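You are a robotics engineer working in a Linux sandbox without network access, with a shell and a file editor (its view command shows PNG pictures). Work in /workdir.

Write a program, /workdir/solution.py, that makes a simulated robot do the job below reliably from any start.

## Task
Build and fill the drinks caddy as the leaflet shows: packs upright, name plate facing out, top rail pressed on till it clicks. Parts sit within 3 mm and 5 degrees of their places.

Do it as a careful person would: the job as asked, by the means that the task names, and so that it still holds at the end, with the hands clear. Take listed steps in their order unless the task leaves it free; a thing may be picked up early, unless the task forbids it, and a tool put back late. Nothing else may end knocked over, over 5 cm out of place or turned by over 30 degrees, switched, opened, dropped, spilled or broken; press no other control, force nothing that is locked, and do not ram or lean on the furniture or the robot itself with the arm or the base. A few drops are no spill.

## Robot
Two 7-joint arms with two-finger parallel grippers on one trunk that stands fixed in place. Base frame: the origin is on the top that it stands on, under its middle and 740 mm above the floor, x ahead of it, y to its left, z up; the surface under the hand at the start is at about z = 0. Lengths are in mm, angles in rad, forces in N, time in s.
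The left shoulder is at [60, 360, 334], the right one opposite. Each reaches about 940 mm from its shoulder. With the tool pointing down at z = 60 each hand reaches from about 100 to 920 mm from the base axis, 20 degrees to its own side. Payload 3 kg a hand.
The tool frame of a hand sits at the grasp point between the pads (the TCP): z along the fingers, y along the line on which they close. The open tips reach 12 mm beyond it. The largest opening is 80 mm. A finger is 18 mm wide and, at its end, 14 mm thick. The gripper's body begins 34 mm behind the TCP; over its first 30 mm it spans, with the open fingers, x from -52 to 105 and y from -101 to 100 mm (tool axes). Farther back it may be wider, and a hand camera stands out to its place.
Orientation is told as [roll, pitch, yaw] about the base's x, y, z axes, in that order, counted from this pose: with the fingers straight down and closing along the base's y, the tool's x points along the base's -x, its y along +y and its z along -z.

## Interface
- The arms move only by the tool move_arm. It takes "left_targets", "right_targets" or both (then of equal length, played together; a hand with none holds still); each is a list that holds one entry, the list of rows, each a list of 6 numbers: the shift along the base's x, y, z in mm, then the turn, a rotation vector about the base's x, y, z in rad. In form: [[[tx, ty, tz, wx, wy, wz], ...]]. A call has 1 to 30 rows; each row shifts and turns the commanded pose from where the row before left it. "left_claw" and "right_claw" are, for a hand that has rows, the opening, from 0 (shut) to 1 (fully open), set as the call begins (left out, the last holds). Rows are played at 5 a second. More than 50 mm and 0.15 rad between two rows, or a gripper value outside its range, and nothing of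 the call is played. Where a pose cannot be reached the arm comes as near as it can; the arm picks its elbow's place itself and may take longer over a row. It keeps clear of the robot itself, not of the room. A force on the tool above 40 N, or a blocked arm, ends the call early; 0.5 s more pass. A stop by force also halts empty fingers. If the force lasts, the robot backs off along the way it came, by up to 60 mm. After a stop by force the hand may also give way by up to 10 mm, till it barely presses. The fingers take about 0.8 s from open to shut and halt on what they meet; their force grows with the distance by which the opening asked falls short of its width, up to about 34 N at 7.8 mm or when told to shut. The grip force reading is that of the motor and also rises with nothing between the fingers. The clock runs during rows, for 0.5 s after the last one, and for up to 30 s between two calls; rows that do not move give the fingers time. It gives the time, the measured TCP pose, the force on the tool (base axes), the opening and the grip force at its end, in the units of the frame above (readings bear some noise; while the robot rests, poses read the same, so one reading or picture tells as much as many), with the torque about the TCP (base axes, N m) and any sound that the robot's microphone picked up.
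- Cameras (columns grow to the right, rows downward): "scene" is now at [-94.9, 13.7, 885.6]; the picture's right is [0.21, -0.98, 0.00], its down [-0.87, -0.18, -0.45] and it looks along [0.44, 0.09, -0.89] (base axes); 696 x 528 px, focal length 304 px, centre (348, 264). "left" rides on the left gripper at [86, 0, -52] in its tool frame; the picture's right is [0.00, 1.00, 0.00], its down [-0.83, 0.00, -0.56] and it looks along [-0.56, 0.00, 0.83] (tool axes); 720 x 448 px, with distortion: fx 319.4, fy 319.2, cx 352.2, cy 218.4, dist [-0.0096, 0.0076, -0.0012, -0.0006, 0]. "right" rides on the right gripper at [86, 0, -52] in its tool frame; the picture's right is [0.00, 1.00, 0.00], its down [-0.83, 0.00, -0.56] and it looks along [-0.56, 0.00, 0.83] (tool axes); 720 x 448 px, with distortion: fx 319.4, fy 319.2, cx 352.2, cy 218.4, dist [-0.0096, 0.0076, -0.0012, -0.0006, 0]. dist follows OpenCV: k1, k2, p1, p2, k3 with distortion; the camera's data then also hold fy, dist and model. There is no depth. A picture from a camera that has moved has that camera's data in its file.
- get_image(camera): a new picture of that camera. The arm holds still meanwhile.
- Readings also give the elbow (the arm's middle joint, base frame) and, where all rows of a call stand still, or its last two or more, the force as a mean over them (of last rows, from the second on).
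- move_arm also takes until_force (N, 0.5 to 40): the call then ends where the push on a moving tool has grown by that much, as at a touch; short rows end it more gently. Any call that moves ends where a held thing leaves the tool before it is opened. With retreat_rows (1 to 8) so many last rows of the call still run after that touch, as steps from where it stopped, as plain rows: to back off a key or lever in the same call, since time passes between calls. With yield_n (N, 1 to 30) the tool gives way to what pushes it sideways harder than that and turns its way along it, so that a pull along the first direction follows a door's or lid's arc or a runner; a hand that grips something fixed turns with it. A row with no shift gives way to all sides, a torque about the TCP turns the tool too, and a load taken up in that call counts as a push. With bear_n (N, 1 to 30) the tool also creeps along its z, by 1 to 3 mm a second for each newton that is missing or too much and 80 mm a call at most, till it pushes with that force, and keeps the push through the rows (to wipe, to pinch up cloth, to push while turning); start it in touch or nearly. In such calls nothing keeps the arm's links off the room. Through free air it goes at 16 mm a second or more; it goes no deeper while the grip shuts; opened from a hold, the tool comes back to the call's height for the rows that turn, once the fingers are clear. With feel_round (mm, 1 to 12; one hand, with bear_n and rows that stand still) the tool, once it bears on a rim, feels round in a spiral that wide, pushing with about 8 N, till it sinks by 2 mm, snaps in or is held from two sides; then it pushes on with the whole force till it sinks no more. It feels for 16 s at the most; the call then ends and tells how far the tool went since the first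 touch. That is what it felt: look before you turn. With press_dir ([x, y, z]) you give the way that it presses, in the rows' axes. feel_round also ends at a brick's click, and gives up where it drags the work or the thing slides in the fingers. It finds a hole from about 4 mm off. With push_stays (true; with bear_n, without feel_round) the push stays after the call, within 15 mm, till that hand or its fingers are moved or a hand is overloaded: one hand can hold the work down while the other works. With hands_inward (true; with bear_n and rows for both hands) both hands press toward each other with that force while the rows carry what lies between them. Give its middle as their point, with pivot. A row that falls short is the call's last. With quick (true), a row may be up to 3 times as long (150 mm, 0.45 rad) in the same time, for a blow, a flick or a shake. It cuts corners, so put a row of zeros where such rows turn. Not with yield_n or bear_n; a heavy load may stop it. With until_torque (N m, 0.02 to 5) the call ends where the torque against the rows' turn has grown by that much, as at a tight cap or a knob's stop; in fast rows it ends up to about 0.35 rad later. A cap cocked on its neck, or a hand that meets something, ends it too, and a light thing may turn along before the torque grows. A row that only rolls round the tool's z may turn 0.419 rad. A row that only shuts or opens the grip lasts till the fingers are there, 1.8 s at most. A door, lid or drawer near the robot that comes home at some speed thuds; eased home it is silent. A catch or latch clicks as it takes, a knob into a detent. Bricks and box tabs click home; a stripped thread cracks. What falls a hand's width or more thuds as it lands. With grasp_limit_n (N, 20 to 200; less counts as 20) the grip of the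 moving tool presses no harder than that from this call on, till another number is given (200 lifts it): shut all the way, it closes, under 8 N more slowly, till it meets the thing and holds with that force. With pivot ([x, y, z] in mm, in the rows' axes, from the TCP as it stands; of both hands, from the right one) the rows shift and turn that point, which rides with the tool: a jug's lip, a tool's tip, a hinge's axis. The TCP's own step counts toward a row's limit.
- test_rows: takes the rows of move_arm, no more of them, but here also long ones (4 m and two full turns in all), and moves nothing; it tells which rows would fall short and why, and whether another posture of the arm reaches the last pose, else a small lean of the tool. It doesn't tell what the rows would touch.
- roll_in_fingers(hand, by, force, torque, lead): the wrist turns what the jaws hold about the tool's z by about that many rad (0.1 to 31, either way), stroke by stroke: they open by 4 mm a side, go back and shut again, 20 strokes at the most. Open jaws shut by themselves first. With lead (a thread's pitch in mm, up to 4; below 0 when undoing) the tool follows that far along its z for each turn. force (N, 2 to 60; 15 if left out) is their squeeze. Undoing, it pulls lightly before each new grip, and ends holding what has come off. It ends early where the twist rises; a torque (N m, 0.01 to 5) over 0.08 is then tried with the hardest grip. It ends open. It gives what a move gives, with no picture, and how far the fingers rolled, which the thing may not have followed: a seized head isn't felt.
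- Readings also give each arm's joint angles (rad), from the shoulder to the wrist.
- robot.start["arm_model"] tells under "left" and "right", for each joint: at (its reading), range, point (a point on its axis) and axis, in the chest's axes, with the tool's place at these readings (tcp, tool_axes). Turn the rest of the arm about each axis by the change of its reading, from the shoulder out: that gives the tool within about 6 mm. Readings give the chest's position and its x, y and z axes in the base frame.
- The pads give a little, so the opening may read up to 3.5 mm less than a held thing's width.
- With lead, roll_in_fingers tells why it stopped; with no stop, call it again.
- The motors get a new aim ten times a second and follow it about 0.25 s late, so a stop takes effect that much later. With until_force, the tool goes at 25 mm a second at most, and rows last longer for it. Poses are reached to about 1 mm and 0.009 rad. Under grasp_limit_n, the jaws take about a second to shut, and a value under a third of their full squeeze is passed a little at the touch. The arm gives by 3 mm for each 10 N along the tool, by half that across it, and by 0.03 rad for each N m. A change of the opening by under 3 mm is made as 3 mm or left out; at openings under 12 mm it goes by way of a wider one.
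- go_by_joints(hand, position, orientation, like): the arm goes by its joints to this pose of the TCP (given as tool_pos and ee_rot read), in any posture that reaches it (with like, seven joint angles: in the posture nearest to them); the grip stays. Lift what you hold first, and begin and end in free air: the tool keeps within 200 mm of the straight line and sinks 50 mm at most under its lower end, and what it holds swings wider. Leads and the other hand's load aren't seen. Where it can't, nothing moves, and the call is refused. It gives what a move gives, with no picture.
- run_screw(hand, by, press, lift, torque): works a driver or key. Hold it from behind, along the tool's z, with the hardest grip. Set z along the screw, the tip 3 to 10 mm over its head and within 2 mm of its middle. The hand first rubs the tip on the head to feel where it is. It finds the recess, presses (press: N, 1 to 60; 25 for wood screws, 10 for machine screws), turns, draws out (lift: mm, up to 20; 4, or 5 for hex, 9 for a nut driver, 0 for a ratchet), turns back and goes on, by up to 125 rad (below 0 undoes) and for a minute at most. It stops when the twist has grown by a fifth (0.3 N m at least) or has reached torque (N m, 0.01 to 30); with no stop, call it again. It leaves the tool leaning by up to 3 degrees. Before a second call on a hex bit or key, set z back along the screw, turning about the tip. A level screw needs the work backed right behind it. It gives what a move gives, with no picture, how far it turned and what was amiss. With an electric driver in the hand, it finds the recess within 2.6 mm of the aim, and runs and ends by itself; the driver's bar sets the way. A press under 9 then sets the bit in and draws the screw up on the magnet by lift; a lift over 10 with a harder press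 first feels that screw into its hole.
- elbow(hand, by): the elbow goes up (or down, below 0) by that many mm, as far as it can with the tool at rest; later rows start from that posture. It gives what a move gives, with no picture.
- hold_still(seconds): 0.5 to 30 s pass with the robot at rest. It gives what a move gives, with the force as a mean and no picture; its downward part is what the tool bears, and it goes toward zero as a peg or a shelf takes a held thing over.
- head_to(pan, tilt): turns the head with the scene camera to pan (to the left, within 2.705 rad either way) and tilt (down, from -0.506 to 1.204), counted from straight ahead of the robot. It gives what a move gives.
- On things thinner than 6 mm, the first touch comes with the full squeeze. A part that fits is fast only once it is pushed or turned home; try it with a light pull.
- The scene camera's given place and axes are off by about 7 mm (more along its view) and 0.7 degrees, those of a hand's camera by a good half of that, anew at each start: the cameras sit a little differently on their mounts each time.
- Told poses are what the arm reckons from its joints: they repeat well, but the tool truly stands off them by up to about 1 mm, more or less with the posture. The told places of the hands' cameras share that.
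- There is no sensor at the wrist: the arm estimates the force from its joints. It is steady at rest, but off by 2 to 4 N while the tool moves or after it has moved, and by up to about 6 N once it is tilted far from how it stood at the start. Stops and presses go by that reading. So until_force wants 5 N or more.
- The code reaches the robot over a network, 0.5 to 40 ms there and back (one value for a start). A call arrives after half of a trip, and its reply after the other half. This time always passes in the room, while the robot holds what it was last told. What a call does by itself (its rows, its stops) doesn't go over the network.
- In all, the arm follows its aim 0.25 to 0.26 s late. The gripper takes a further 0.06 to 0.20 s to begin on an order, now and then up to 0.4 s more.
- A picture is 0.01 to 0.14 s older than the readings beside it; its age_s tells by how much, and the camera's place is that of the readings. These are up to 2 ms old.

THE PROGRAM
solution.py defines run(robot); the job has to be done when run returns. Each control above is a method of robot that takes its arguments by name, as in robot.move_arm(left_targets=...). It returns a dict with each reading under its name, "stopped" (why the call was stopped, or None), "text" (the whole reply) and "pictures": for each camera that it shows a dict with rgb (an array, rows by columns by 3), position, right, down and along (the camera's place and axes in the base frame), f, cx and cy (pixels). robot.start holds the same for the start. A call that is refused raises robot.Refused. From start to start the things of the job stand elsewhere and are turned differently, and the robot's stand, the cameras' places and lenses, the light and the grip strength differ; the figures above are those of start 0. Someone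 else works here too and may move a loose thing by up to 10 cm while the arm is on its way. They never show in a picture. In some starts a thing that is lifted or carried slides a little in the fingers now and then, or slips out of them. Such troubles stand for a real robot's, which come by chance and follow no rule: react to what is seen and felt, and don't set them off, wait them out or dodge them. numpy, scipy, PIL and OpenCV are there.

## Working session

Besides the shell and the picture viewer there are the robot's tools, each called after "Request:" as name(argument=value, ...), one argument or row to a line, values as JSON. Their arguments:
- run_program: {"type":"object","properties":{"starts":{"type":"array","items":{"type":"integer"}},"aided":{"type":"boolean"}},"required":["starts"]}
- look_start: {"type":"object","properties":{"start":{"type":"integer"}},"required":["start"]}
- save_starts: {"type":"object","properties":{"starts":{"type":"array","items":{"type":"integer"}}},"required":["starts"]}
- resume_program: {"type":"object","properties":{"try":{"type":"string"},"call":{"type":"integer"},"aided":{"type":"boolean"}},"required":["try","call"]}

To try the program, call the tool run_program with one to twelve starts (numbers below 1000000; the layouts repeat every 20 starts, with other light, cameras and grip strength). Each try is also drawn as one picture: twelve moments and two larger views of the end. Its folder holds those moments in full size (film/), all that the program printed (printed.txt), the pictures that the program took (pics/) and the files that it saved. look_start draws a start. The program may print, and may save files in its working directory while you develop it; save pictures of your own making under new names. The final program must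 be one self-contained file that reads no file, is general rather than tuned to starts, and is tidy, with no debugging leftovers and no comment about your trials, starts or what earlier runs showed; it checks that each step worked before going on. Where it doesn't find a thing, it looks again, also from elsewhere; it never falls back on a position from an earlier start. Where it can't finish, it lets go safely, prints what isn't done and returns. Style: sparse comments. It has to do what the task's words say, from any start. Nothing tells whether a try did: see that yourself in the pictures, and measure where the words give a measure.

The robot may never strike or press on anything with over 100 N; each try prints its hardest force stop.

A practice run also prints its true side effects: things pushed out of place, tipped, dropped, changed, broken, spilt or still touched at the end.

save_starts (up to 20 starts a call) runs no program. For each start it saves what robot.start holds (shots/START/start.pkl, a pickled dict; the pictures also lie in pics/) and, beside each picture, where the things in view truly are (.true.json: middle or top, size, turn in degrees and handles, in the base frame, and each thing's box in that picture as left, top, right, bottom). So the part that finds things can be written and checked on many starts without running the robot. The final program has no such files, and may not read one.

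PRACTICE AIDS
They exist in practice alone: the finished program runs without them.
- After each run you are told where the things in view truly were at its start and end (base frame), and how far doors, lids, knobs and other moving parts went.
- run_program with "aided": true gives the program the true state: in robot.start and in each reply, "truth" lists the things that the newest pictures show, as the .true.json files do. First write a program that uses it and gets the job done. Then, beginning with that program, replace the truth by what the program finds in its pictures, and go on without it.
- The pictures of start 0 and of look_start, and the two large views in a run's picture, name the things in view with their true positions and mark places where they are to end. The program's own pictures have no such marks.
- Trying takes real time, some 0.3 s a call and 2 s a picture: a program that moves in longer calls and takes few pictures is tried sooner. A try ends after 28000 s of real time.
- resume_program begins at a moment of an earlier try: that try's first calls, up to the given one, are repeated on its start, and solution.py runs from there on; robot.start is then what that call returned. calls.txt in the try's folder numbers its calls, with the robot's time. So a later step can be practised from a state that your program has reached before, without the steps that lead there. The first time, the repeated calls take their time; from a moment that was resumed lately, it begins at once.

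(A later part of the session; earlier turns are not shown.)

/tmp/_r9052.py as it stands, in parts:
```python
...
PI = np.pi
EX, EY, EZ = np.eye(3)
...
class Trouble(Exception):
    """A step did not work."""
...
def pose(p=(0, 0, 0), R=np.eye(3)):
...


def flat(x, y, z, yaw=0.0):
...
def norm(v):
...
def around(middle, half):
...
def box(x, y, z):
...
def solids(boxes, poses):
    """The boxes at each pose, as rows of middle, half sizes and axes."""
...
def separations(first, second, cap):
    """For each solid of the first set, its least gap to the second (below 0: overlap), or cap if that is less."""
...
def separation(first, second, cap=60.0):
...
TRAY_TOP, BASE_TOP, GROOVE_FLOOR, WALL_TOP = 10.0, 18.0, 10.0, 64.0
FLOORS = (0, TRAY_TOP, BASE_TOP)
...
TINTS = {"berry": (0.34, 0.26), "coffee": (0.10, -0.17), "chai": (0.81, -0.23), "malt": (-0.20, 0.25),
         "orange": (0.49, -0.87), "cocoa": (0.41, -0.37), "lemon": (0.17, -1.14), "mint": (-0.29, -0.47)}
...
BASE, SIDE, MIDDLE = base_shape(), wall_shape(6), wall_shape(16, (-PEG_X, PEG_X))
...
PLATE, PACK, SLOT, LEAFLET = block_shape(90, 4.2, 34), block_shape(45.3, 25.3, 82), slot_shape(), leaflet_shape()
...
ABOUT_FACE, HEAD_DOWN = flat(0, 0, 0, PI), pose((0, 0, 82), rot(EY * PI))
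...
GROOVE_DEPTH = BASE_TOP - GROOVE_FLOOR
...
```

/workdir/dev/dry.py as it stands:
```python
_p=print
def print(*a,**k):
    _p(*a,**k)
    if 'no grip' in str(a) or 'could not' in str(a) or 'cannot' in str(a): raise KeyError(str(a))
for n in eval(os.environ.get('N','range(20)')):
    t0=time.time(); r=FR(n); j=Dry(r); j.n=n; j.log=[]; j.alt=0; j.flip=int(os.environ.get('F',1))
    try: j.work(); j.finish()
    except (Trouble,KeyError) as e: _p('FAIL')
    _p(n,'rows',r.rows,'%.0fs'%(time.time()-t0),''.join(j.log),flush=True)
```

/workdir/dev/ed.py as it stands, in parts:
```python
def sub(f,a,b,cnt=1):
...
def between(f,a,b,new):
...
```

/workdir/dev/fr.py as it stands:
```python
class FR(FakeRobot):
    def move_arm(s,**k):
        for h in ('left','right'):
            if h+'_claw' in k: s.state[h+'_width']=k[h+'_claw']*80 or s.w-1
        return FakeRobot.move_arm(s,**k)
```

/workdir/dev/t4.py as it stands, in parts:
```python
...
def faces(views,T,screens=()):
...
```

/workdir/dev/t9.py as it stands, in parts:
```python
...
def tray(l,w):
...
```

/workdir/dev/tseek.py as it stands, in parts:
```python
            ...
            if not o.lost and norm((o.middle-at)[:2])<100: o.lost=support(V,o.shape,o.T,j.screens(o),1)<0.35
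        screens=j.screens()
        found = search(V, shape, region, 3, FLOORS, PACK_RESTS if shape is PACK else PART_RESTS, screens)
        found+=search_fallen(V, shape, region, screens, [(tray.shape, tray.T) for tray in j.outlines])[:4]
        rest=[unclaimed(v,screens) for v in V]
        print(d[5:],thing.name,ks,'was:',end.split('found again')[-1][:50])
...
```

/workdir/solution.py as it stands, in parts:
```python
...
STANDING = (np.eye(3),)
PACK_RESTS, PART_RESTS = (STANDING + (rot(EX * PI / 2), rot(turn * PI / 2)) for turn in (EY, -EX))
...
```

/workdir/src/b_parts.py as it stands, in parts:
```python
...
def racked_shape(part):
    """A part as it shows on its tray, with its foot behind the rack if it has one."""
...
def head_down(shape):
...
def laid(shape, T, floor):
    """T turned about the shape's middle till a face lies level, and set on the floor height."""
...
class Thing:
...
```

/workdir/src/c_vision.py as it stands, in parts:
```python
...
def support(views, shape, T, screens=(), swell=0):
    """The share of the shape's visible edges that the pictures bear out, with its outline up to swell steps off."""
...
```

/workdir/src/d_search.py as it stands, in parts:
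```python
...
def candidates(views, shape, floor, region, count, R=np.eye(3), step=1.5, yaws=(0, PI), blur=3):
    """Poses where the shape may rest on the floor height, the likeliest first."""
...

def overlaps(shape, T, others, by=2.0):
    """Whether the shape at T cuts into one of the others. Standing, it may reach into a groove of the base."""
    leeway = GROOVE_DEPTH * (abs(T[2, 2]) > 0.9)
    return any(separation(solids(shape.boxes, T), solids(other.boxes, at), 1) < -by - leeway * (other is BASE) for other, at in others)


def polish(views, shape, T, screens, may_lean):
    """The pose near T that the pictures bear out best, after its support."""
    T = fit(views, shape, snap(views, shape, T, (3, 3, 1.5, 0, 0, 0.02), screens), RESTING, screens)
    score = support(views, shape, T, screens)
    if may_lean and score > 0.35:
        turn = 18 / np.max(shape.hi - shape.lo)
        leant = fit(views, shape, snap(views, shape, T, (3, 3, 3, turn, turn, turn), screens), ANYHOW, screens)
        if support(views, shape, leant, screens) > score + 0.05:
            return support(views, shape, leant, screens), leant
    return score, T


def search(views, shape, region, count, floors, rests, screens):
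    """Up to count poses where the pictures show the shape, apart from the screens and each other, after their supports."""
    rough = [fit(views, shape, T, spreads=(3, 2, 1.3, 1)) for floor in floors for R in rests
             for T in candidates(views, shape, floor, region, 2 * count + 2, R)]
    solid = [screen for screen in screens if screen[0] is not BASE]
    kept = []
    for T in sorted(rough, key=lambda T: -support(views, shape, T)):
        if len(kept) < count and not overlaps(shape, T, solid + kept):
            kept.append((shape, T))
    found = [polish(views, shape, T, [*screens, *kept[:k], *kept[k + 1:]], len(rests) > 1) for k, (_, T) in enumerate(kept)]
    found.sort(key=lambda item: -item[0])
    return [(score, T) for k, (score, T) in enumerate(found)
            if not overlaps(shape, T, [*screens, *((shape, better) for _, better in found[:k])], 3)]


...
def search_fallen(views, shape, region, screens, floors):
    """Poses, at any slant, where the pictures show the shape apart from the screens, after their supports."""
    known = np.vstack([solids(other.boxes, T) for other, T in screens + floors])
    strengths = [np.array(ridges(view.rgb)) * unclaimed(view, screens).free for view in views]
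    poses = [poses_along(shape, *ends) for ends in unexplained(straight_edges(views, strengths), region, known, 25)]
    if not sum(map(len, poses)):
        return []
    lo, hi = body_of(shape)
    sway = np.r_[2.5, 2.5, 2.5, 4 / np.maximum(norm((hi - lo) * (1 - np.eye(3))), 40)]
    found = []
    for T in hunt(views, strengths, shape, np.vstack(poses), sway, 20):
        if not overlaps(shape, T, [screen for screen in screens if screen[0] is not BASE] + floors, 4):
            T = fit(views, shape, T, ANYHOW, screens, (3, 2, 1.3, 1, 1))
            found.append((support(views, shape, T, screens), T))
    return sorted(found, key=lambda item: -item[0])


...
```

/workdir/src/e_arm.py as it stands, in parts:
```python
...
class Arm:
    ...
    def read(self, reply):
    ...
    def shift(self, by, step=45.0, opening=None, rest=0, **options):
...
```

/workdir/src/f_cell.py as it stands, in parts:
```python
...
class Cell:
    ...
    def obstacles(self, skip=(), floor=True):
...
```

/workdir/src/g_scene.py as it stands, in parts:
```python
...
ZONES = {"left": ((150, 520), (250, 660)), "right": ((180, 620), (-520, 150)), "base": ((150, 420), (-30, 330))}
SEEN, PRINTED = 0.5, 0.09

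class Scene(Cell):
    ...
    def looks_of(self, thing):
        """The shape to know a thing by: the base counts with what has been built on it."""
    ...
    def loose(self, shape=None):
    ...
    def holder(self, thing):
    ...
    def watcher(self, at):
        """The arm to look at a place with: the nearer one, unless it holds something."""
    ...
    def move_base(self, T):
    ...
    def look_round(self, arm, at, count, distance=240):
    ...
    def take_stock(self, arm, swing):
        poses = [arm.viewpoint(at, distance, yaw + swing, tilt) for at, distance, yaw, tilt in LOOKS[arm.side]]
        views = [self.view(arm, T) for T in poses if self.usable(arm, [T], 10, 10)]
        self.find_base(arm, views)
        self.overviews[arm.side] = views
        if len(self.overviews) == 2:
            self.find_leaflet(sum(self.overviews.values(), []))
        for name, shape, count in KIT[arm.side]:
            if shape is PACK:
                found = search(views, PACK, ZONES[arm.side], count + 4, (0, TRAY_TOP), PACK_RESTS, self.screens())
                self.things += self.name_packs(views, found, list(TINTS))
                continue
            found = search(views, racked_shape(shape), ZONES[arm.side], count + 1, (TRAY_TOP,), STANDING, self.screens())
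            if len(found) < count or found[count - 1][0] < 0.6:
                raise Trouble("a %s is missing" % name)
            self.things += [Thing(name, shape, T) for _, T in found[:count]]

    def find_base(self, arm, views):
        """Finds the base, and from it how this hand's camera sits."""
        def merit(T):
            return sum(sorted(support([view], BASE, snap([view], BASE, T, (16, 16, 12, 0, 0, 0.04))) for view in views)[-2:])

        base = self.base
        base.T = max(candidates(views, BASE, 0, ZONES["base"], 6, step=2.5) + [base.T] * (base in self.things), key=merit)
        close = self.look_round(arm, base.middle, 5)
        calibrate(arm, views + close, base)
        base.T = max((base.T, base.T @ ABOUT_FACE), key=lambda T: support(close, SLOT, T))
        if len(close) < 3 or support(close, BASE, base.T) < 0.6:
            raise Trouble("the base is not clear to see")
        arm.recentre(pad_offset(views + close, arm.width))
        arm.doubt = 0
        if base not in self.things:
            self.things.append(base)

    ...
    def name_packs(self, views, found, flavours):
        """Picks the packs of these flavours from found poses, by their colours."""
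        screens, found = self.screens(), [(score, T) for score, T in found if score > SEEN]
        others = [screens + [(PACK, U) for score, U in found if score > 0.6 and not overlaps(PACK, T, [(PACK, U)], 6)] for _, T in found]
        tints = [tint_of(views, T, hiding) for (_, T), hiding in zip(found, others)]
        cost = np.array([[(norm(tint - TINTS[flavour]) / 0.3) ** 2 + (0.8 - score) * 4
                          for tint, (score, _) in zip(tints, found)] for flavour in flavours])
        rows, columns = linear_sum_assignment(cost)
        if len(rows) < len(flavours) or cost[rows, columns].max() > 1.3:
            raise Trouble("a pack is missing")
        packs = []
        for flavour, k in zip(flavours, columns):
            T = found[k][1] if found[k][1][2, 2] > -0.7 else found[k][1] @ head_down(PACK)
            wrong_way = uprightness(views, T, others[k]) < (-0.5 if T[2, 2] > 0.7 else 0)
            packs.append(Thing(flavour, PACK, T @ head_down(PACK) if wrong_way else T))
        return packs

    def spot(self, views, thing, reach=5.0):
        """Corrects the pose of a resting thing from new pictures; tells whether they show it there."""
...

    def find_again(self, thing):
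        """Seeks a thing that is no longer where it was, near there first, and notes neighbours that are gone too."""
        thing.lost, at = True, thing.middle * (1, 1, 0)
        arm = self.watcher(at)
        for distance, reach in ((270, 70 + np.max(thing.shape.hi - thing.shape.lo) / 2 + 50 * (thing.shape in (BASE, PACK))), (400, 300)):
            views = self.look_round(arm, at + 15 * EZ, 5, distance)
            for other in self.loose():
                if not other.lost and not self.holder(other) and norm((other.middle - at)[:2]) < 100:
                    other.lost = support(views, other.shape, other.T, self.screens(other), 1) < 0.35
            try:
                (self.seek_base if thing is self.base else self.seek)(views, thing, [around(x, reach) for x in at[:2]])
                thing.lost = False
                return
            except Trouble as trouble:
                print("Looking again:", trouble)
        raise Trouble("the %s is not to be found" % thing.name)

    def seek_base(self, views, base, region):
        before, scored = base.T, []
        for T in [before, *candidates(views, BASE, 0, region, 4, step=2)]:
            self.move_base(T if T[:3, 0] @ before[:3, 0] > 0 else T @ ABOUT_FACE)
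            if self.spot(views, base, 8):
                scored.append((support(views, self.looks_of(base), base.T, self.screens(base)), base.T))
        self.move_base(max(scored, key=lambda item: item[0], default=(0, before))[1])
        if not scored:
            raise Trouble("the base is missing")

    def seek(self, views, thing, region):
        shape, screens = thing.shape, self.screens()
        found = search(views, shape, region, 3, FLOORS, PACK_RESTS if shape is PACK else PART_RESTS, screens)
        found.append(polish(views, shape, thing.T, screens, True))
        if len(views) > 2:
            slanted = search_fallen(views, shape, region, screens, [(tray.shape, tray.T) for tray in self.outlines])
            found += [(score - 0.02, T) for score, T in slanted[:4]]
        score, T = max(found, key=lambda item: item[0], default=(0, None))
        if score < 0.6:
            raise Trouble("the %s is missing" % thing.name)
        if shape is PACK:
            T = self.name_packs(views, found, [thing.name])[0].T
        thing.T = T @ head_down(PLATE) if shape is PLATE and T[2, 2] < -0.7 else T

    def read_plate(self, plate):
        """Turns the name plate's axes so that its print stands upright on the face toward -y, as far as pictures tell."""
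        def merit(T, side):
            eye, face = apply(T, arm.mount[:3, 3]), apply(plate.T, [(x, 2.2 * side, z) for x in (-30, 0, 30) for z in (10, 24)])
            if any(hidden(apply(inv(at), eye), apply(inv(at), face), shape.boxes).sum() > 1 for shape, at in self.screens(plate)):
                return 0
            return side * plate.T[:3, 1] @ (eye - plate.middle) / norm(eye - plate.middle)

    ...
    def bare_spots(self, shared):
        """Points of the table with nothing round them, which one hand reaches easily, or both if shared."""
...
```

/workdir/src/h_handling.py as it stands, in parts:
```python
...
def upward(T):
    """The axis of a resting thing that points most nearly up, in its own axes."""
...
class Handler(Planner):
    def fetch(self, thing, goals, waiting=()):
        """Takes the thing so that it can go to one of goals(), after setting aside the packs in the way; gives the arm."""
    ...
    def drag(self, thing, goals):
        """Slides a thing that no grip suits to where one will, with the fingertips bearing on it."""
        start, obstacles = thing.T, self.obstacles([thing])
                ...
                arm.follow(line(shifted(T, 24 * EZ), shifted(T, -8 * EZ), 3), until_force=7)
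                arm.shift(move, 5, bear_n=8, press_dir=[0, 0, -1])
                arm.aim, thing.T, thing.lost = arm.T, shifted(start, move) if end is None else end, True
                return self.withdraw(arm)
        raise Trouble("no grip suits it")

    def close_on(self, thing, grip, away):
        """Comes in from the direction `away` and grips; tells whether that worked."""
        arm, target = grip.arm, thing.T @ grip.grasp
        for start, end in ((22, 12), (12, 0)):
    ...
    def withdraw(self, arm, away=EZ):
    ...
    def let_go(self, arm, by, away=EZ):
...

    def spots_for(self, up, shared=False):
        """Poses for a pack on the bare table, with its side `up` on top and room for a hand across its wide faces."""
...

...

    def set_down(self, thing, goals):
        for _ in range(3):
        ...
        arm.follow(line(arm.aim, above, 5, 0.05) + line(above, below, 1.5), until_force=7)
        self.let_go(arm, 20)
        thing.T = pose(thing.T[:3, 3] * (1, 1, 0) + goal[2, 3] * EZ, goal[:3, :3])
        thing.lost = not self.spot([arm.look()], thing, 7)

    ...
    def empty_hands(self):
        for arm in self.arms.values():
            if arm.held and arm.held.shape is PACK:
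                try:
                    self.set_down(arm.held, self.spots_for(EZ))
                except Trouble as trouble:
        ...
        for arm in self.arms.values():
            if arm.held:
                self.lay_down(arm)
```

View /workdir/v/a.png

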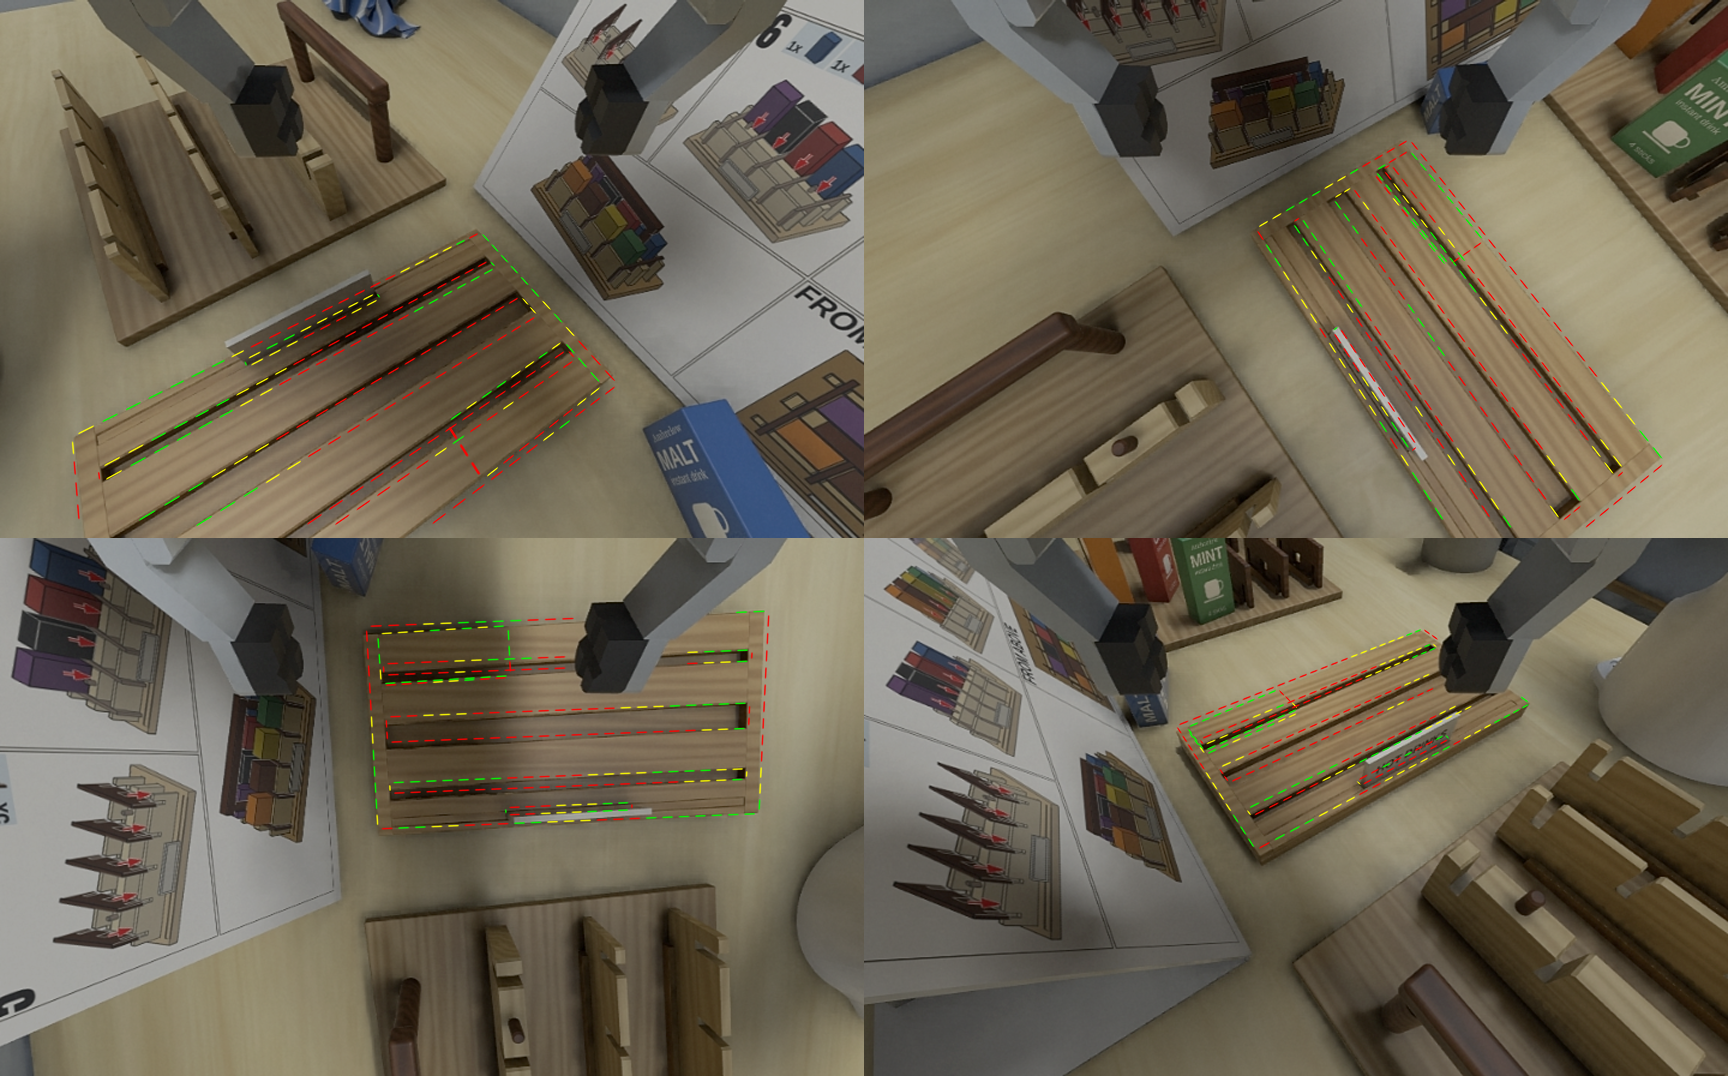

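```bash
cd /workdir && cat > /tmp/e.py <<'E'
from ed import *
import re
old_c=open('/workdir/dev/bak/src_0630/c_vision.py').read(); open('/workdir/src/c_vision.py','w').write(old_c)
old_d=open('/workdir/dev/bak/src_0630/d_search.py').read(); open('/workdir/src/d_search.py','w').write(old_d)
between('d_search.py','def overlaps','def polish','''def overlaps(shape, T, others, by=2.0):
    """Whether the shape at T cuts into one of the others. On its edge, it may reach into a groove of the base."""
    leeway = GROOVE_DEPTH * np.hypot(T[2, 0], T[2, 2]) * (shape is not PACK)
    return any(separation(solids(shape.boxes, T), solids(other.boxes, at), 1) < -by - leeway * (other is BASE) for other, at in others)


''')
sub('d_search.py','''    solid = [screen for screen in screens if screen[0] is not BASE]
''','')
sub('d_search.py','not overlaps(shape, T, solid + kept)','not overlaps(shape, T, screens + kept)')
sub('d_search.py','[screen for screen in screens if screen[0] is not BASE] + floors, 4','screens + floors, 4')
between('g_scene.py','    def find_again','    def read_plate','''    def find_again(self, thing):
        """Seeks a thing that is no longer where it was, near there first, and notes neighbours that have moved too."""
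        thing.lost, at, score = True, thing.middle * (1, 1, 0), 0
        arm, seek = self.watcher(at), self.seek_base if thing is self.base else self.seek
        near = 70 + np.max(thing.shape.hi - thing.shape.lo) / 2 + 50 * (thing.shape in (BASE, PACK))
        for distance, reach in ((270, near), (400, 300)):
            views = self.look_round(arm, at + 15 * EZ, 5, distance)
            if thing is not self.base and norm(self.base.middle - at) < 150:
                self.spot(views, self.base)
            for other in self.loose():
                if not other.lost and not self.holder(other) and norm((other.middle - at)[:2]) < 100:
                    other.lost = support(views, other.shape, other.T, self.screens(other), 1) < 0.35
            score = max(score, seek(views, thing, [around(x, reach) for x in at[:2]]))
            if score > FOUND + 0.1:
                break
        if score < FOUND:
            raise Trouble("the %s is not to be found" % thing.name)
        thing.lost = False

    def seek_base(self, views, base, region):
        scored = [(0, base.T)]
        for T in [base.T, *candidates(views, BASE, 0, region, 4, step=2)]:
            self.move_base(T if T[:3, 0] @ scored[0][1][:3, 0] > 0 else T @ ABOUT_FACE)
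            if self.spot(views, base, 8):
                scored.append((support(views, self.looks_of(base), base.T, self.screens(base), 1) + 0.1, base.T))
        score, T = max(scored, key=lambda item: item[0])
        self.move_base(T)
        return score

    def seek(self, views, thing, region):
        """Notes the likeliest pose of a thing in a region; tells how well the pictures bear that out."""
        shape, screens = thing.shape, self.screens()
        found = search(views, shape, region, 3, FLOORS, PACK_RESTS if shape is PACK else PART_RESTS, screens)
        found += [(score, T) for score, T in [polish(views, shape, thing.T, screens, True)] if not overlaps(shape, T, screens, 4)]
        if len(views) > 2:
            slanted = search_fallen(views, shape, region, screens, [(tray.shape, tray.T) for tray in self.outlines])
            found += [(score - 0.02, T) for score, T in slanted[:4]]
        if shape is PACK:
            found = [(1, pack.T) for pack in self.name_packs(views, found, [thing.name])]
        score, T = max(found, key=lambda item: item[0], default=(0, None))
        if score > FOUND:
            thing.T = T @ head_down(PLATE) if shape is PLATE and T[2, 2] < -0.7 else T
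        return score

''')
sub('g_scene.py','SEEN, PRINTED = 0.5, 0.09','SEEN, FOUND, PRINTED = 0.5, 0.6, 0.09')
sub('g_scene.py','''            raise Trouble("a pack is missing")
        packs = []''','''            return []
        packs = []''')
sub('g_scene.py','''"""Picks the packs of these flavours from found poses, by their colours."""''','''"""Picks the packs of these flavours from found poses, by their colours: all of them or none."""''')
between('g_scene.py','''            if shape is PACK:
                found = search(views, PACK, ZONES''','    def find_base','''            if shape is PACK:
                found = search(views, PACK, ZONES[arm.side], count + 4, (0, TRAY_TOP), PACK_RESTS, self.screens())
                things = self.name_packs(views, found, list(TINTS))
            else:
                found = search(views, racked_shape(shape), ZONES[arm.side], count + 1, (TRAY_TOP,), STANDING, self.screens())
                things = [Thing(name, shape, T) for score, T in found[:count] if score > FOUND]
            if len(things) < count:
                raise Trouble("a %s is missing" % name)
            self.things += things

''')
E
PYTHONPATH=dev python3 /tmp/e.py; sed -i 's/        rest=\[unclaimed(v,screens) for v in V\]//; s/print(.     %.2f %.2f.%(s,support(rest,shape,T,screens))/print("     %.2f"%s/' dev/tseek.py; sed -i 's/^        screens=j.screens()$/        (norm(j.base.middle-at)<150) and j.spot(V,j.base); screens=j.screens()/; s/\[:7\]/[:3]/' dev/tseek.py
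for k in 0 1; do K=$k OF=2 OMP_NUM_THREADS=1 dev/r.sh dev/fake.py dev/fr.py dev/rv.py dev/tseek.py > /tmp/o$k.txt 2>&1 & done; wait; cat /tmp/o0.txt /tmp/o1.txt | grep -v -i "warn\|return np" | grep -A3 "^0.*\(plate\|side\|divider\|rail\)"
```

```text
026_start125 divider [59, 60, 61, 62, 63] was:  [ 316.3 -162.7   10.5   -0.     0.    86.8]  lost
     0.82 [316.3, -162.7, 10.5, -0.0, 0.0, 86.8]
     0.63 [330.0, -163.9, 12.6, 17.3, -0.4, -93.2]
     0.62 [329.5, -162.9, 12.7, 16.7, 0.5, -93.2]
026_start127 long side [35, 36, 37, 38, 39] was:  [283.4 186.8  10.1  -0.   -0.1  93.1]  lost: []
     0.77 [283.4, 186.8, 10.1, -0.0, -0.1, 93.1]
     0.77 [283.3, 186.7, 10.1, -0.1, 0.1, -86.9]
     0.77 [283.7, 186.8, 10.0, 0.3, 0.1, -86.9]
--
026_start129 name plate [27, 28, 29, 30, 31] was:  [401.9 259.2  17.8  90.    0.    1.4]  lost: []
     0.86 [322.2, 273.6, 13.3, 0.4, -4.6, 1.6]
     0.60 [244.2, 372.7, 4.2, -83.2, -0.1, -174.7]
026_start129 name plate [114, 115, 116, 117, 118] was:  [409.  149.5  13.8 -87.2  -0.1   3.1]  lost: []
     0.87 [318.9, 276.4, 9.8, -0.0, 0.0, 3.3]
     0.51 [310.1, 392.1, -0.1, -0.0, 0.0, 97.9]
     0.45 [319.7, 388.0, 9.0, -0.0, 0.0, 93.2]
--
026_start124 divider [55, 56, 57, 58, 59] was:  [ 271.5 -193.6   10.4    4.4   -0.2   89.9]  lost
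     0.79 [271.5, -193.6, 10.4, 4.4, -0.2, 89.9]
     0.79 [271.5, -193.6, 10.4, 4.4, -0.2, 89.9]
     0.77 [272.2, -193.6, 10.5, 3.5, -0.2, 89.8]
026_start126 divider [71, 72, 73, 74, 75] was:  [271.7  14.3  17.7  -0.    0.  155.6]  lost: []
     0.67 [219.8, 37.7, 63.0, -179.3, -0.0, 155.6]
     0.66 [271.7, 14.3, 17.7, -0.0, 0.0, 155.6]
     0.62 [168.7, 59.7, 17.0, 1.5, 0.2, 155.5]
--
026_start127 top rail [107, 108, 109, 110, 111] was:  [438.4 501.   10.3   0.4  -0.1  87.1]  lost: []
     0.81 [438.4, 501.0, 10.3, 0.4, -0.1, 87.1]
     0.81 [438.1, 501.0, 10.2, -0.6, 0.2, -92.8]
     0.81 [438.1, 501.0, 10.2, 0.5, -0.2, 87.2]
026_start129 name plate [103, 104, 105, 106, 107] was:  [412.6 256.7  17.5 -90.    0.    3.1]  lost: []
     0.91 [319.0, 276.4, 9.8, 0.0, 0.0, 3.3]
     0.51 [402.4, 263.0, 17.9, 90.1, 0.1, 2.9]
```

```bash
cd /workdir && cat > /tmp/e.py <<'E'
from ed import *
sub('h_handling.py','arm.shift(move, 5, bear_n=8, press_dir=[0, 0, -1])','arm.shift(move, 5, bear_n=8, press_dir=[0, 0, -1], until_force=22)')
sub('h_handling.py','''                return self.withdraw(arm)
        raise Trouble("no grip suits it")
''','''                return self.withdraw(arm)
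        near = [pack for pack in self.loose(PACK) if not pack.lost and 0 < norm(pack.middle - thing.middle) < 150]
        if thing.shape is PACK or not near:
            raise Trouble("no grip suits the %s" % thing.name)
        self.set_aside(min(near, key=lambda pack: norm(pack.middle - thing.middle)), [thing])
''')
sub('h_handling.py','''"""Slides a thing that no grip suits to where one will, with the fingertips bearing on it."""''','''"""Slides a thing that no grip suits to where one will, with the fingertips bearing on it, or else makes room round it."""''')
between('h_handling.py','    def spots_for','    def set_down','''    def spots_for(self, shape, up=EZ, shared=False):
        """Poses for a shape on the bare table, with its side `up` on top and room for a hand across its wide faces."""
        rest = laid(shape, pose(R=Rotation.align_vectors([EZ], [up])[0].as_matrix()) @ pose(-(shape.lo + shape.hi) / 2), 0)
        spots = [flat(*spot, yaw) for spot in self.bare_spots(shared) for yaw in np.arange(8) * PI / 4]
        needed = np.array([box((-75, 75), (-105, 105), (105, 260)), box(around(0, shape.hi[0] + 15), (-20, 20), (8, 105))])
        room = separations(solids(needed, spots), self.obstacles(), 10).reshape(-1, 2).min(1)
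        return [spot @ rest for spot, free in zip(spots, room) if free > 5]

    def set_aside(self, pack, waiting=()):
        """Stands a pack on a bare spot, or else lays it there as it lies."""
        for up, shared in ((EZ, True), (EZ, False), (upward(pack.T), False)):
            if self.fetch(pack, lambda: self.spots_for(PACK, up, shared), waiting):
                return self.set_down(pack, self.spots_for(PACK, up, shared))
        self.drag(pack, self.spots_for(PACK, upward(pack.T)))

''')
sub('h_handling.py','''            if arm.held and arm.held.shape is PACK:
                try:
                    self.set_down(arm.held, self.spots_for(EZ))''','''            if arm.held:
                try:
                    self.set_down(arm.held, self.spots_for(arm.held.shape))''')
sub('h_handling.py','self.let_go(arm, 20)\n        thing.T = pose','self.let_go(arm, 20)\n        thing.T = pose')
E
PYTHONPATH=dev python3 /tmp/e.py; cat dev/slip.py; cat dev/dry0.py; cat dev/dr.sh; grep -n "spots_for" dev/*.py
```

```text
# ---- test: let parts fall after lifting them
D.max_troubles = 40; D.rng = None; D.dropped = {}
DROPS = {PLATE: 1, SIDE: 1, MIDDLE: 1, DIVIDER: 2, PACK: 2, RAIL: 1}
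@wrapm(Job, 'take')
def _(o, s, thing, grip):
    r = o(s, thing, grip); arm = grip.arm
    if D.rng is None: D.rng = np.random.default_rng(int(abs(s.base.T[0, 3]) * 1000))
    rng = D.rng; done = D.dropped.setdefault(thing.shape, [])
    if not r or thing in done or len(done) >= DROPS[thing.shape] or rng.random() > {DIVIDER: .6, PACK: .4, SIDE: .7}.get(thing.shape, 1): return r
    done.append(thing); T = arm.T @ inv(arm.grasp)
    side = rng.uniform(2, 8) * rng.choice([-1, 1]) * (1 + (thing.shape in (PACK, MIDDLE)))
    tw = np.r_[T[:3, 1] * side + T[:3, 0] * rng.normal() * 4 + EZ * rng.uniform(-12, 10), T[:3, 0] * rng.normal() * 0.1 * (1 + 1.5 * (thing.shape is PACK)) + EZ * rng.normal() * 0.04]
    arm.follow(line(arm.aim, nudged(arm.aim, tw)), rest=1)
    arm.held = None; thing.T = arm.T @ inv(arm.grasp); thing.lost = True
    arm.rows([STILL], arm.opening + 14); arm.shift(EZ * 30)
    log('DROPPED', thing.name, tw.round(2))
    raise Trouble('test drop')
class Dry(Job):
    def survey(s):
        n=s.n; T=json.load(open(f'shots/{n}/pics/000_scene.true.json'))['things']
        sh={'caddy':BASE,'long':SIDE,'thick':MIDDLE,'dark':DIVIDER,'name':PLATE}; nm={'long':'long side','thick':'middle wall','dark':'divider','name':'name plate'}
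        for t in T:
            k=t['name'].split()[0]; c=t['centre']; yaw=np.radians(t['yaw'])
            if k=='caddy': s.base.T=flat(c[0],c[1],0,yaw); s.things.append(s.base)
            elif k in sh: s.things.append(Thing(nm[k],sh[k],flat(c[0],c[1],10,yaw+PI/2*(k=='dark'))))
            elif k in TINTS:
                if t['tilt']<10: R=rot(EZ*yaw)
                elif c[2]==23 and t['tilt']==90: R=rot(EZ*(yaw+PI/2*s.alt))@rot(EY*PI/2*s.flip)
                else: R=rot(EZ*yaw)@rot(EX*np.radians(t['tilt'])*(s.flip if t['tilt']>85 else 1))
                s.things.append(Thing(k,PACK,pose(c-R@(0,0,41),R)))
        dy=-100*(n in (2,5,6,18))
        for x,y in ((226,-55),(272,-55),(318,-55),(226,-195),(272,-195)):
            if min(norm(d.T[:2,3]-(x,y+dy)) for d in s.loose(DIVIDER))>30: s.things.append(Thing('divider',DIVIDER,flat(x,y+dy,10,PI/2)))
        m=s.loose(MIDDLE)[0]
        for k in (70,135):
            U=m.T@flat(0,-k*np.sign(m.T[0,1]),0)
            if min(norm(d.T[:2,3]-U[:2,3]) for d in s.loose(SIDE))>30: s.things.append(Thing('long side',SIDE,U))
        m=s.loose(MIDDLE)[0]; s.things.append(Thing('top rail',RAIL,m.T@flat(0,70*np.sign(m.T[0,1]),0)))
        dy=-100*(n in (2,5,6,18)); s.leaflet.T=leaning(492,180+dy); s.things.append(s.leaflet); s.outlines=s.trays(); s.racks=[Thing('rack',RACKS[t.shape],t.T) for t in s.things if t.shape in RACKS]
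        for k,spots in (('orange',[(457,-92),(460,-20),(410,50),(520,-420)]),('coffee',[(463,-125),(500,-380),(450,-400)]),('mint',[(420,-23),(410,50),(520,-420)]),('cocoa',[(396,-165),(500,-380),(450,-400)]),('chai',[(380,-89),(420,-100),(460,-20),(410,50),(520,-420)]),('malt',[(446,-17),(420,40),(500,-380),(450,-400)])):
            if k not in [t.name for t in s.things]:
                for x,y in spots:
                    U=flat(x,y+dy,10,-PI/2)
                    if not overlaps(PACK,U,s.screens(),-1+1e-3): break
                s.things.append(Thing(k,PACK,U))
    def spot(s,*a): return True
    def feel_grasp(s,*a): return 1
    def hand_over(s,giver,goals):
        th=giver.held; Job.hand_over(s,giver,goals); s.log.append('<H%d,%d>'%(giver.meet,s.other(giver).postures([s.other(giver).T])[1][0]))
    def let_go(s,arm,*a):
        arm.meet=arm.postures([arm.T])[1][0]; Job.let_go(s,arm,*a)
    def close_on(s,thing,grip,away):
        s.robot.w=grip.width; return Job.close_on(s,thing,grip,away)
    def read_plate(s,plate):
        if s.face: plate.T=plate.T@ABOUT_FACE; s.face=0
    def press(s,arm,goal): arm.shift(-EZ*10)
    def check(s,arm,thing,home): thing.home,thing.T=home,s.base.T@home
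    def take(s,thing,grip):
        r=Job.take(s,thing,grip); a=thing.T@grip.grasp
        s.log.append('%s%s(%.1f%s;c%.0f)'%(thing.name[:3],'' if grip.arm.side=='right' else '/L',np.arccos(-a[2,2]*.99999),',x%d'%grip.grasp[0,3] if abs(grip.grasp[0,3])>24 else '',grip.cost))
        return r
    def set_down(s,thing,goals):
        Job.set_down(s,thing,goals); s.log.append('>aside' if thing.T[2,2]>.9 else '>lying')
    def insert(s,arm,home):
        b=s.base.T@home@arm.grasp; s.log.append('>%.1f;%d '%(np.arccos(-b[2,2]*.99999),arm.postures([b])[1][0])); Job.insert(s,arm,home)
class FR(FakeRobot):
    def move_arm(s,**k):
        for h in ('left','right'):
            if h+'_claw' in k: s.state[h+'_width']=k[h+'_claw']*80 or s.w-1
        return FakeRobot.move_arm(s,**k)
Arm.look=lambda s:None
Dry.face=int(os.environ.get('FACE',0))

snap=lambda views,shape,T,*a,**k:T
fit=lambda views,shape,T,*a,**k:T
support=lambda *a,**k:1

_route=Job.route
def route(s,arm,target):
    try: return _route(s,arm,target)
    except Trouble:
        poses,q=s.waypoints(arm,[arm.aim,target],True)
        print('NO WAY',arm.side,arm.held and arm.held.name,arm.aim[:3,3],arm.aim[:3,2],'->',target[:3,3],target[:3,2],'q',q[:2],'room',s.clearance(arm,poses).round(0)[:14]); raise
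Job.route=route
#!/bin/bash
cd /workdir; export OMP_NUM_THREADS=1
echo "$@" | tr ' ' '\n' | xargs -P2 -I{} bash -c 'N="({},)" timeout 400 dev/r.sh dev/fake.py dev/dry0.py dev/dry.py > /tmp/dry_{}.txt 2>&1; cat /tmp/dry_{}.txt'
```

```bash
cd /workdir && ls && ls dev src runs && wc -l src/*.py && cat dev/dry0.py dev/dr.sh dev/md.sh dev/mk.sh
```

```text
__pycache__
dev
pics
runs
shots
solution.py
src
start0
v
dev:
bak
cal0.py
dbg.py
dr.sh
drop.py
drops.py
dry.py
dry0.py
ds.py
dv.py
ed.py
evb.py
evg.py
fake.py
fr.py
k1.py
kin0.py
lg.sh
m1.py
m2.py
m3.py
m4.py
md.sh
metro.py
mk.sh
mont.py
mot0.py
mot1.py
om.py
probe.py
r.sh
run_survey.py
rv.py
slip.py
t1.py
t2.py
t3.py
t4.py
t5.py
t6.py
t7.py
t8.py
t9.py
tfall.py
tplan.py
tseek.py
ttip.py
vis0.py

runs:
002_start13
003_start0
004_start0
005_start0
006_start0
007_start101
007_start102
007_start103
007_start104
007_start105
007_start113
008_start22
008_start24
009_start28
009_start30
009_start42
009_start44
010_start0
010_start1
011_start24
011_start31
011_start34
012_start24
012_start30
012_start31
013_start24
014_start24
015_start28
016_start28
017_start25
017_start30
017_start31
018_start40
018_start43
018_start45
018_start47
018_start49
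018_start53
019_start0
020_start61
020_start62
020_start63
020_start65
020_start66
020_start68
020_start69
020_start72
020_start74
020_start76
020_start78
020_start79
021_start53
022_start0
023_start61
023_start62
023_start63
023_start65
023_start66
023_start68
023_start69
023_start72
023_start74
023_start76
023_start78
023_start79
024_start61
024_start62
024_start63
024_start65
024_start66
024_start68
024_start69
024_start72
025_start62
025_start66
025_start68
026_start120
026_start121
026_start122
026_start123
026_start124
026_start125
026_start126
026_start127
026_start128
026_start129
026_start130
026_start131

src:
a_geom.py
b_parts.py
c_vision.py
d_search.py
e_arm.py
f_cell.py
g_scene.py
h_handling.py
i_job.py
   180 src/a_geom.py
   221 src/b_parts.py
   224 src/c_vision.py
   293 src/d_search.py
   191 src/e_arm.py
   177 src/f_cell.py
   260 src/g_scene.py
   412 src/h_handling.py
   308 src/i_job.py
  2266 total
class Dry(Job):
    def survey(s):
        n=s.n; T=json.load(open(f'shots/{n}/pics/000_scene.true.json'))['things']
        sh={'caddy':BASE,'long':SIDE,'thick':MIDDLE,'dark':DIVIDER,'name':PLATE}; nm={'long':'long side','thick':'middle wall','dark':'divider','name':'name plate'}
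        for t in T:
            k=t['name'].split()[0]; c=t['centre']; yaw=np.radians(t['yaw'])
            if k=='caddy': s.base.T=flat(c[0],c[1],0,yaw); s.things.append(s.base)
            elif k in sh: s.things.append(Thing(nm[k],sh[k],flat(c[0],c[1],10,yaw+PI/2*(k=='dark'))))
            elif k in TINTS:
                if t['tilt']<10: R=rot(EZ*yaw)
                elif c[2]==23 and t['tilt']==90: R=rot(EZ*(yaw+PI/2*s.alt))@rot(EY*PI/2*s.flip)
                else: R=rot(EZ*yaw)@rot(EX*np.radians(t['tilt'])*(s.flip if t['tilt']>85 else 1))
                s.things.append(Thing(k,PACK,pose(c-R@(0,0,41),R)))
        dy=-100*(n in (2,5,6,18))
        for x,y in ((226,-55),(272,-55),(318,-55),(226,-195),(272,-195)):
            if min(norm(d.T[:2,3]-(x,y+dy)) for d in s.loose(DIVIDER))>30: s.things.append(Thing('divider',DIVIDER,flat(x,y+dy,10,PI/2)))
        m=s.loose(MIDDLE)[0]
        for k in (70,135):
            U=m.T@flat(0,-k*np.sign(m.T[0,1]),0)
            if min(norm(d.T[:2,3]-U[:2,3]) for d in s.loose(SIDE))>30: s.things.append(Thing('long side',SIDE,U))
        m=s.loose(MIDDLE)[0]; s.things.append(Thing('top rail',RAIL,m.T@flat(0,70*np.sign(m.T[0,1]),0)))
        dy=-100*(n in (2,5,6,18)); s.leaflet.T=leaning(492,180+dy); s.things.append(s.leaflet); s.outlines=s.trays(); s.racks=[Thing('rack',RACKS[t.shape],t.T) for t in s.things if t.shape in RACKS]
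        for k,spots in (('orange',[(457,-92),(460,-20),(410,50),(520,-420)]),('coffee',[(463,-125),(500,-380),(450,-400)]),('mint',[(420,-23),(410,50),(520,-420)]),('cocoa',[(396,-165),(500,-380),(450,-400)]),('chai',[(380,-89),(420,-100),(460,-20),(410,50),(520,-420)]),('malt',[(446,-17),(420,40),(500,-380),(450,-400)])):
            if k not in [t.name for t in s.things]:
                for x,y in spots:
                    U=flat(x,y+dy,10,-PI/2)
                    if not overlaps(PACK,U,s.screens(),-1+1e-3): break
                s.things.append(Thing(k,PACK,U))
    def spot(s,*a): return True
    def feel_grasp(s,*a): return 1
    def hand_over(s,giver,goals):
        th=giver.held; Job.hand_over(s,giver,goals); s.log.append('<H%d,%d>'%(giver.meet,s.other(giver).postures([s.other(giver).T])[1][0]))
    def let_go(s,arm,*a):
        arm.meet=arm.postures([arm.T])[1][0]; Job.let_go(s,arm,*a)
    def close_on(s,thing,grip,away):
        s.robot.w=grip.width; return Job.close_on(s,thing,grip,away)
    def read_plate(s,plate):
        if s.face: plate.T=plate.T@ABOUT_FACE; s.face=0
    def press(s,arm,goal): arm.shift(-EZ*10)
    def check(s,arm,thing,home): thing.home,thing.T=home,s.base.T@home
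    def take(s,thing,grip):
        r=Job.take(s,thing,grip); a=thing.T@grip.grasp
        s.log.append('%s%s(%.1f%s;c%.0f)'%(thing.name[:3],'' if grip.arm.side=='right' else '/L',np.arccos(-a[2,2]*.99999),',x%d'%grip.grasp[0,3] if abs(grip.grasp[0,3])>24 else '',grip.cost))
        return r
    def set_down(s,thing,goals):
        Job.set_down(s,thing,goals); s.log.append('>aside' if thing.T[2,2]>.9 else '>lying')
    def insert(s,arm,home):
        b=s.base.T@home@arm.grasp; s.log.append('>%.1f;%d '%(np.arccos(-b[2,2]*.99999),arm.postures([b])[1][0])); Job.insert(s,arm,home)
class FR(FakeRobot):
    def move_arm(s,**k):
        for h in ('left','right'):
            if h+'_claw' in k: s.state[h+'_width']=k[h+'_claw']*80 or s.w-1
        return FakeRobot.move_arm(s,**k)
Arm.look=lambda s:None
Dry.face=int(os.environ.get('FACE',0))

snap=lambda views,shape,T,*a,**k:T
fit=lambda views,shape,T,*a,**k:T
support=lambda *a,**k:1

_route=Job.route
def route(s,arm,target):
    try: return _route(s,arm,target)
    except Trouble:
        poses,q=s.waypoints(arm,[arm.aim,target],True)
        print('NO WAY',arm.side,arm.held and arm.held.name,arm.aim[:3,3],arm.aim[:3,2],'->',target[:3,3],target[:3,2],'q',q[:2],'room',s.clearance(arm,poses).round(0)[:14]); raise
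Job.route=route
#!/bin/bash
cd /workdir; export OMP_NUM_THREADS=1
echo "$@" | tr ' ' '\n' | xargs -P2 -I{} bash -c 'N="({},)" timeout 400 dev/r.sh dev/fake.py dev/dry0.py dev/dry.py > /tmp/dry_{}.txt 2>&1; cat /tmp/dry_{}.txt'
#!/bin/bash
# md.sh [stop_after|None] [state.pkl] [extra.py]
cd /workdir
echo "D.stop_after = ${1:-None}" > /tmp/opt.py
if [ -n "$2" ] && [ "$2" != "-" ]; then python3 -c "
import base64,zlib,sys
print('D.state = %r' % base64.b64encode(zlib.compress(open('$2','rb').read())).decode())" >> /tmp/opt.py; fi
dev/mk.sh dev/dbg.py /tmp/opt.py $3
#!/bin/bash
cd /workdir; cat src/[a-y]_*.py "$@" > solution.py; python3 -m py_compile solution.py
```

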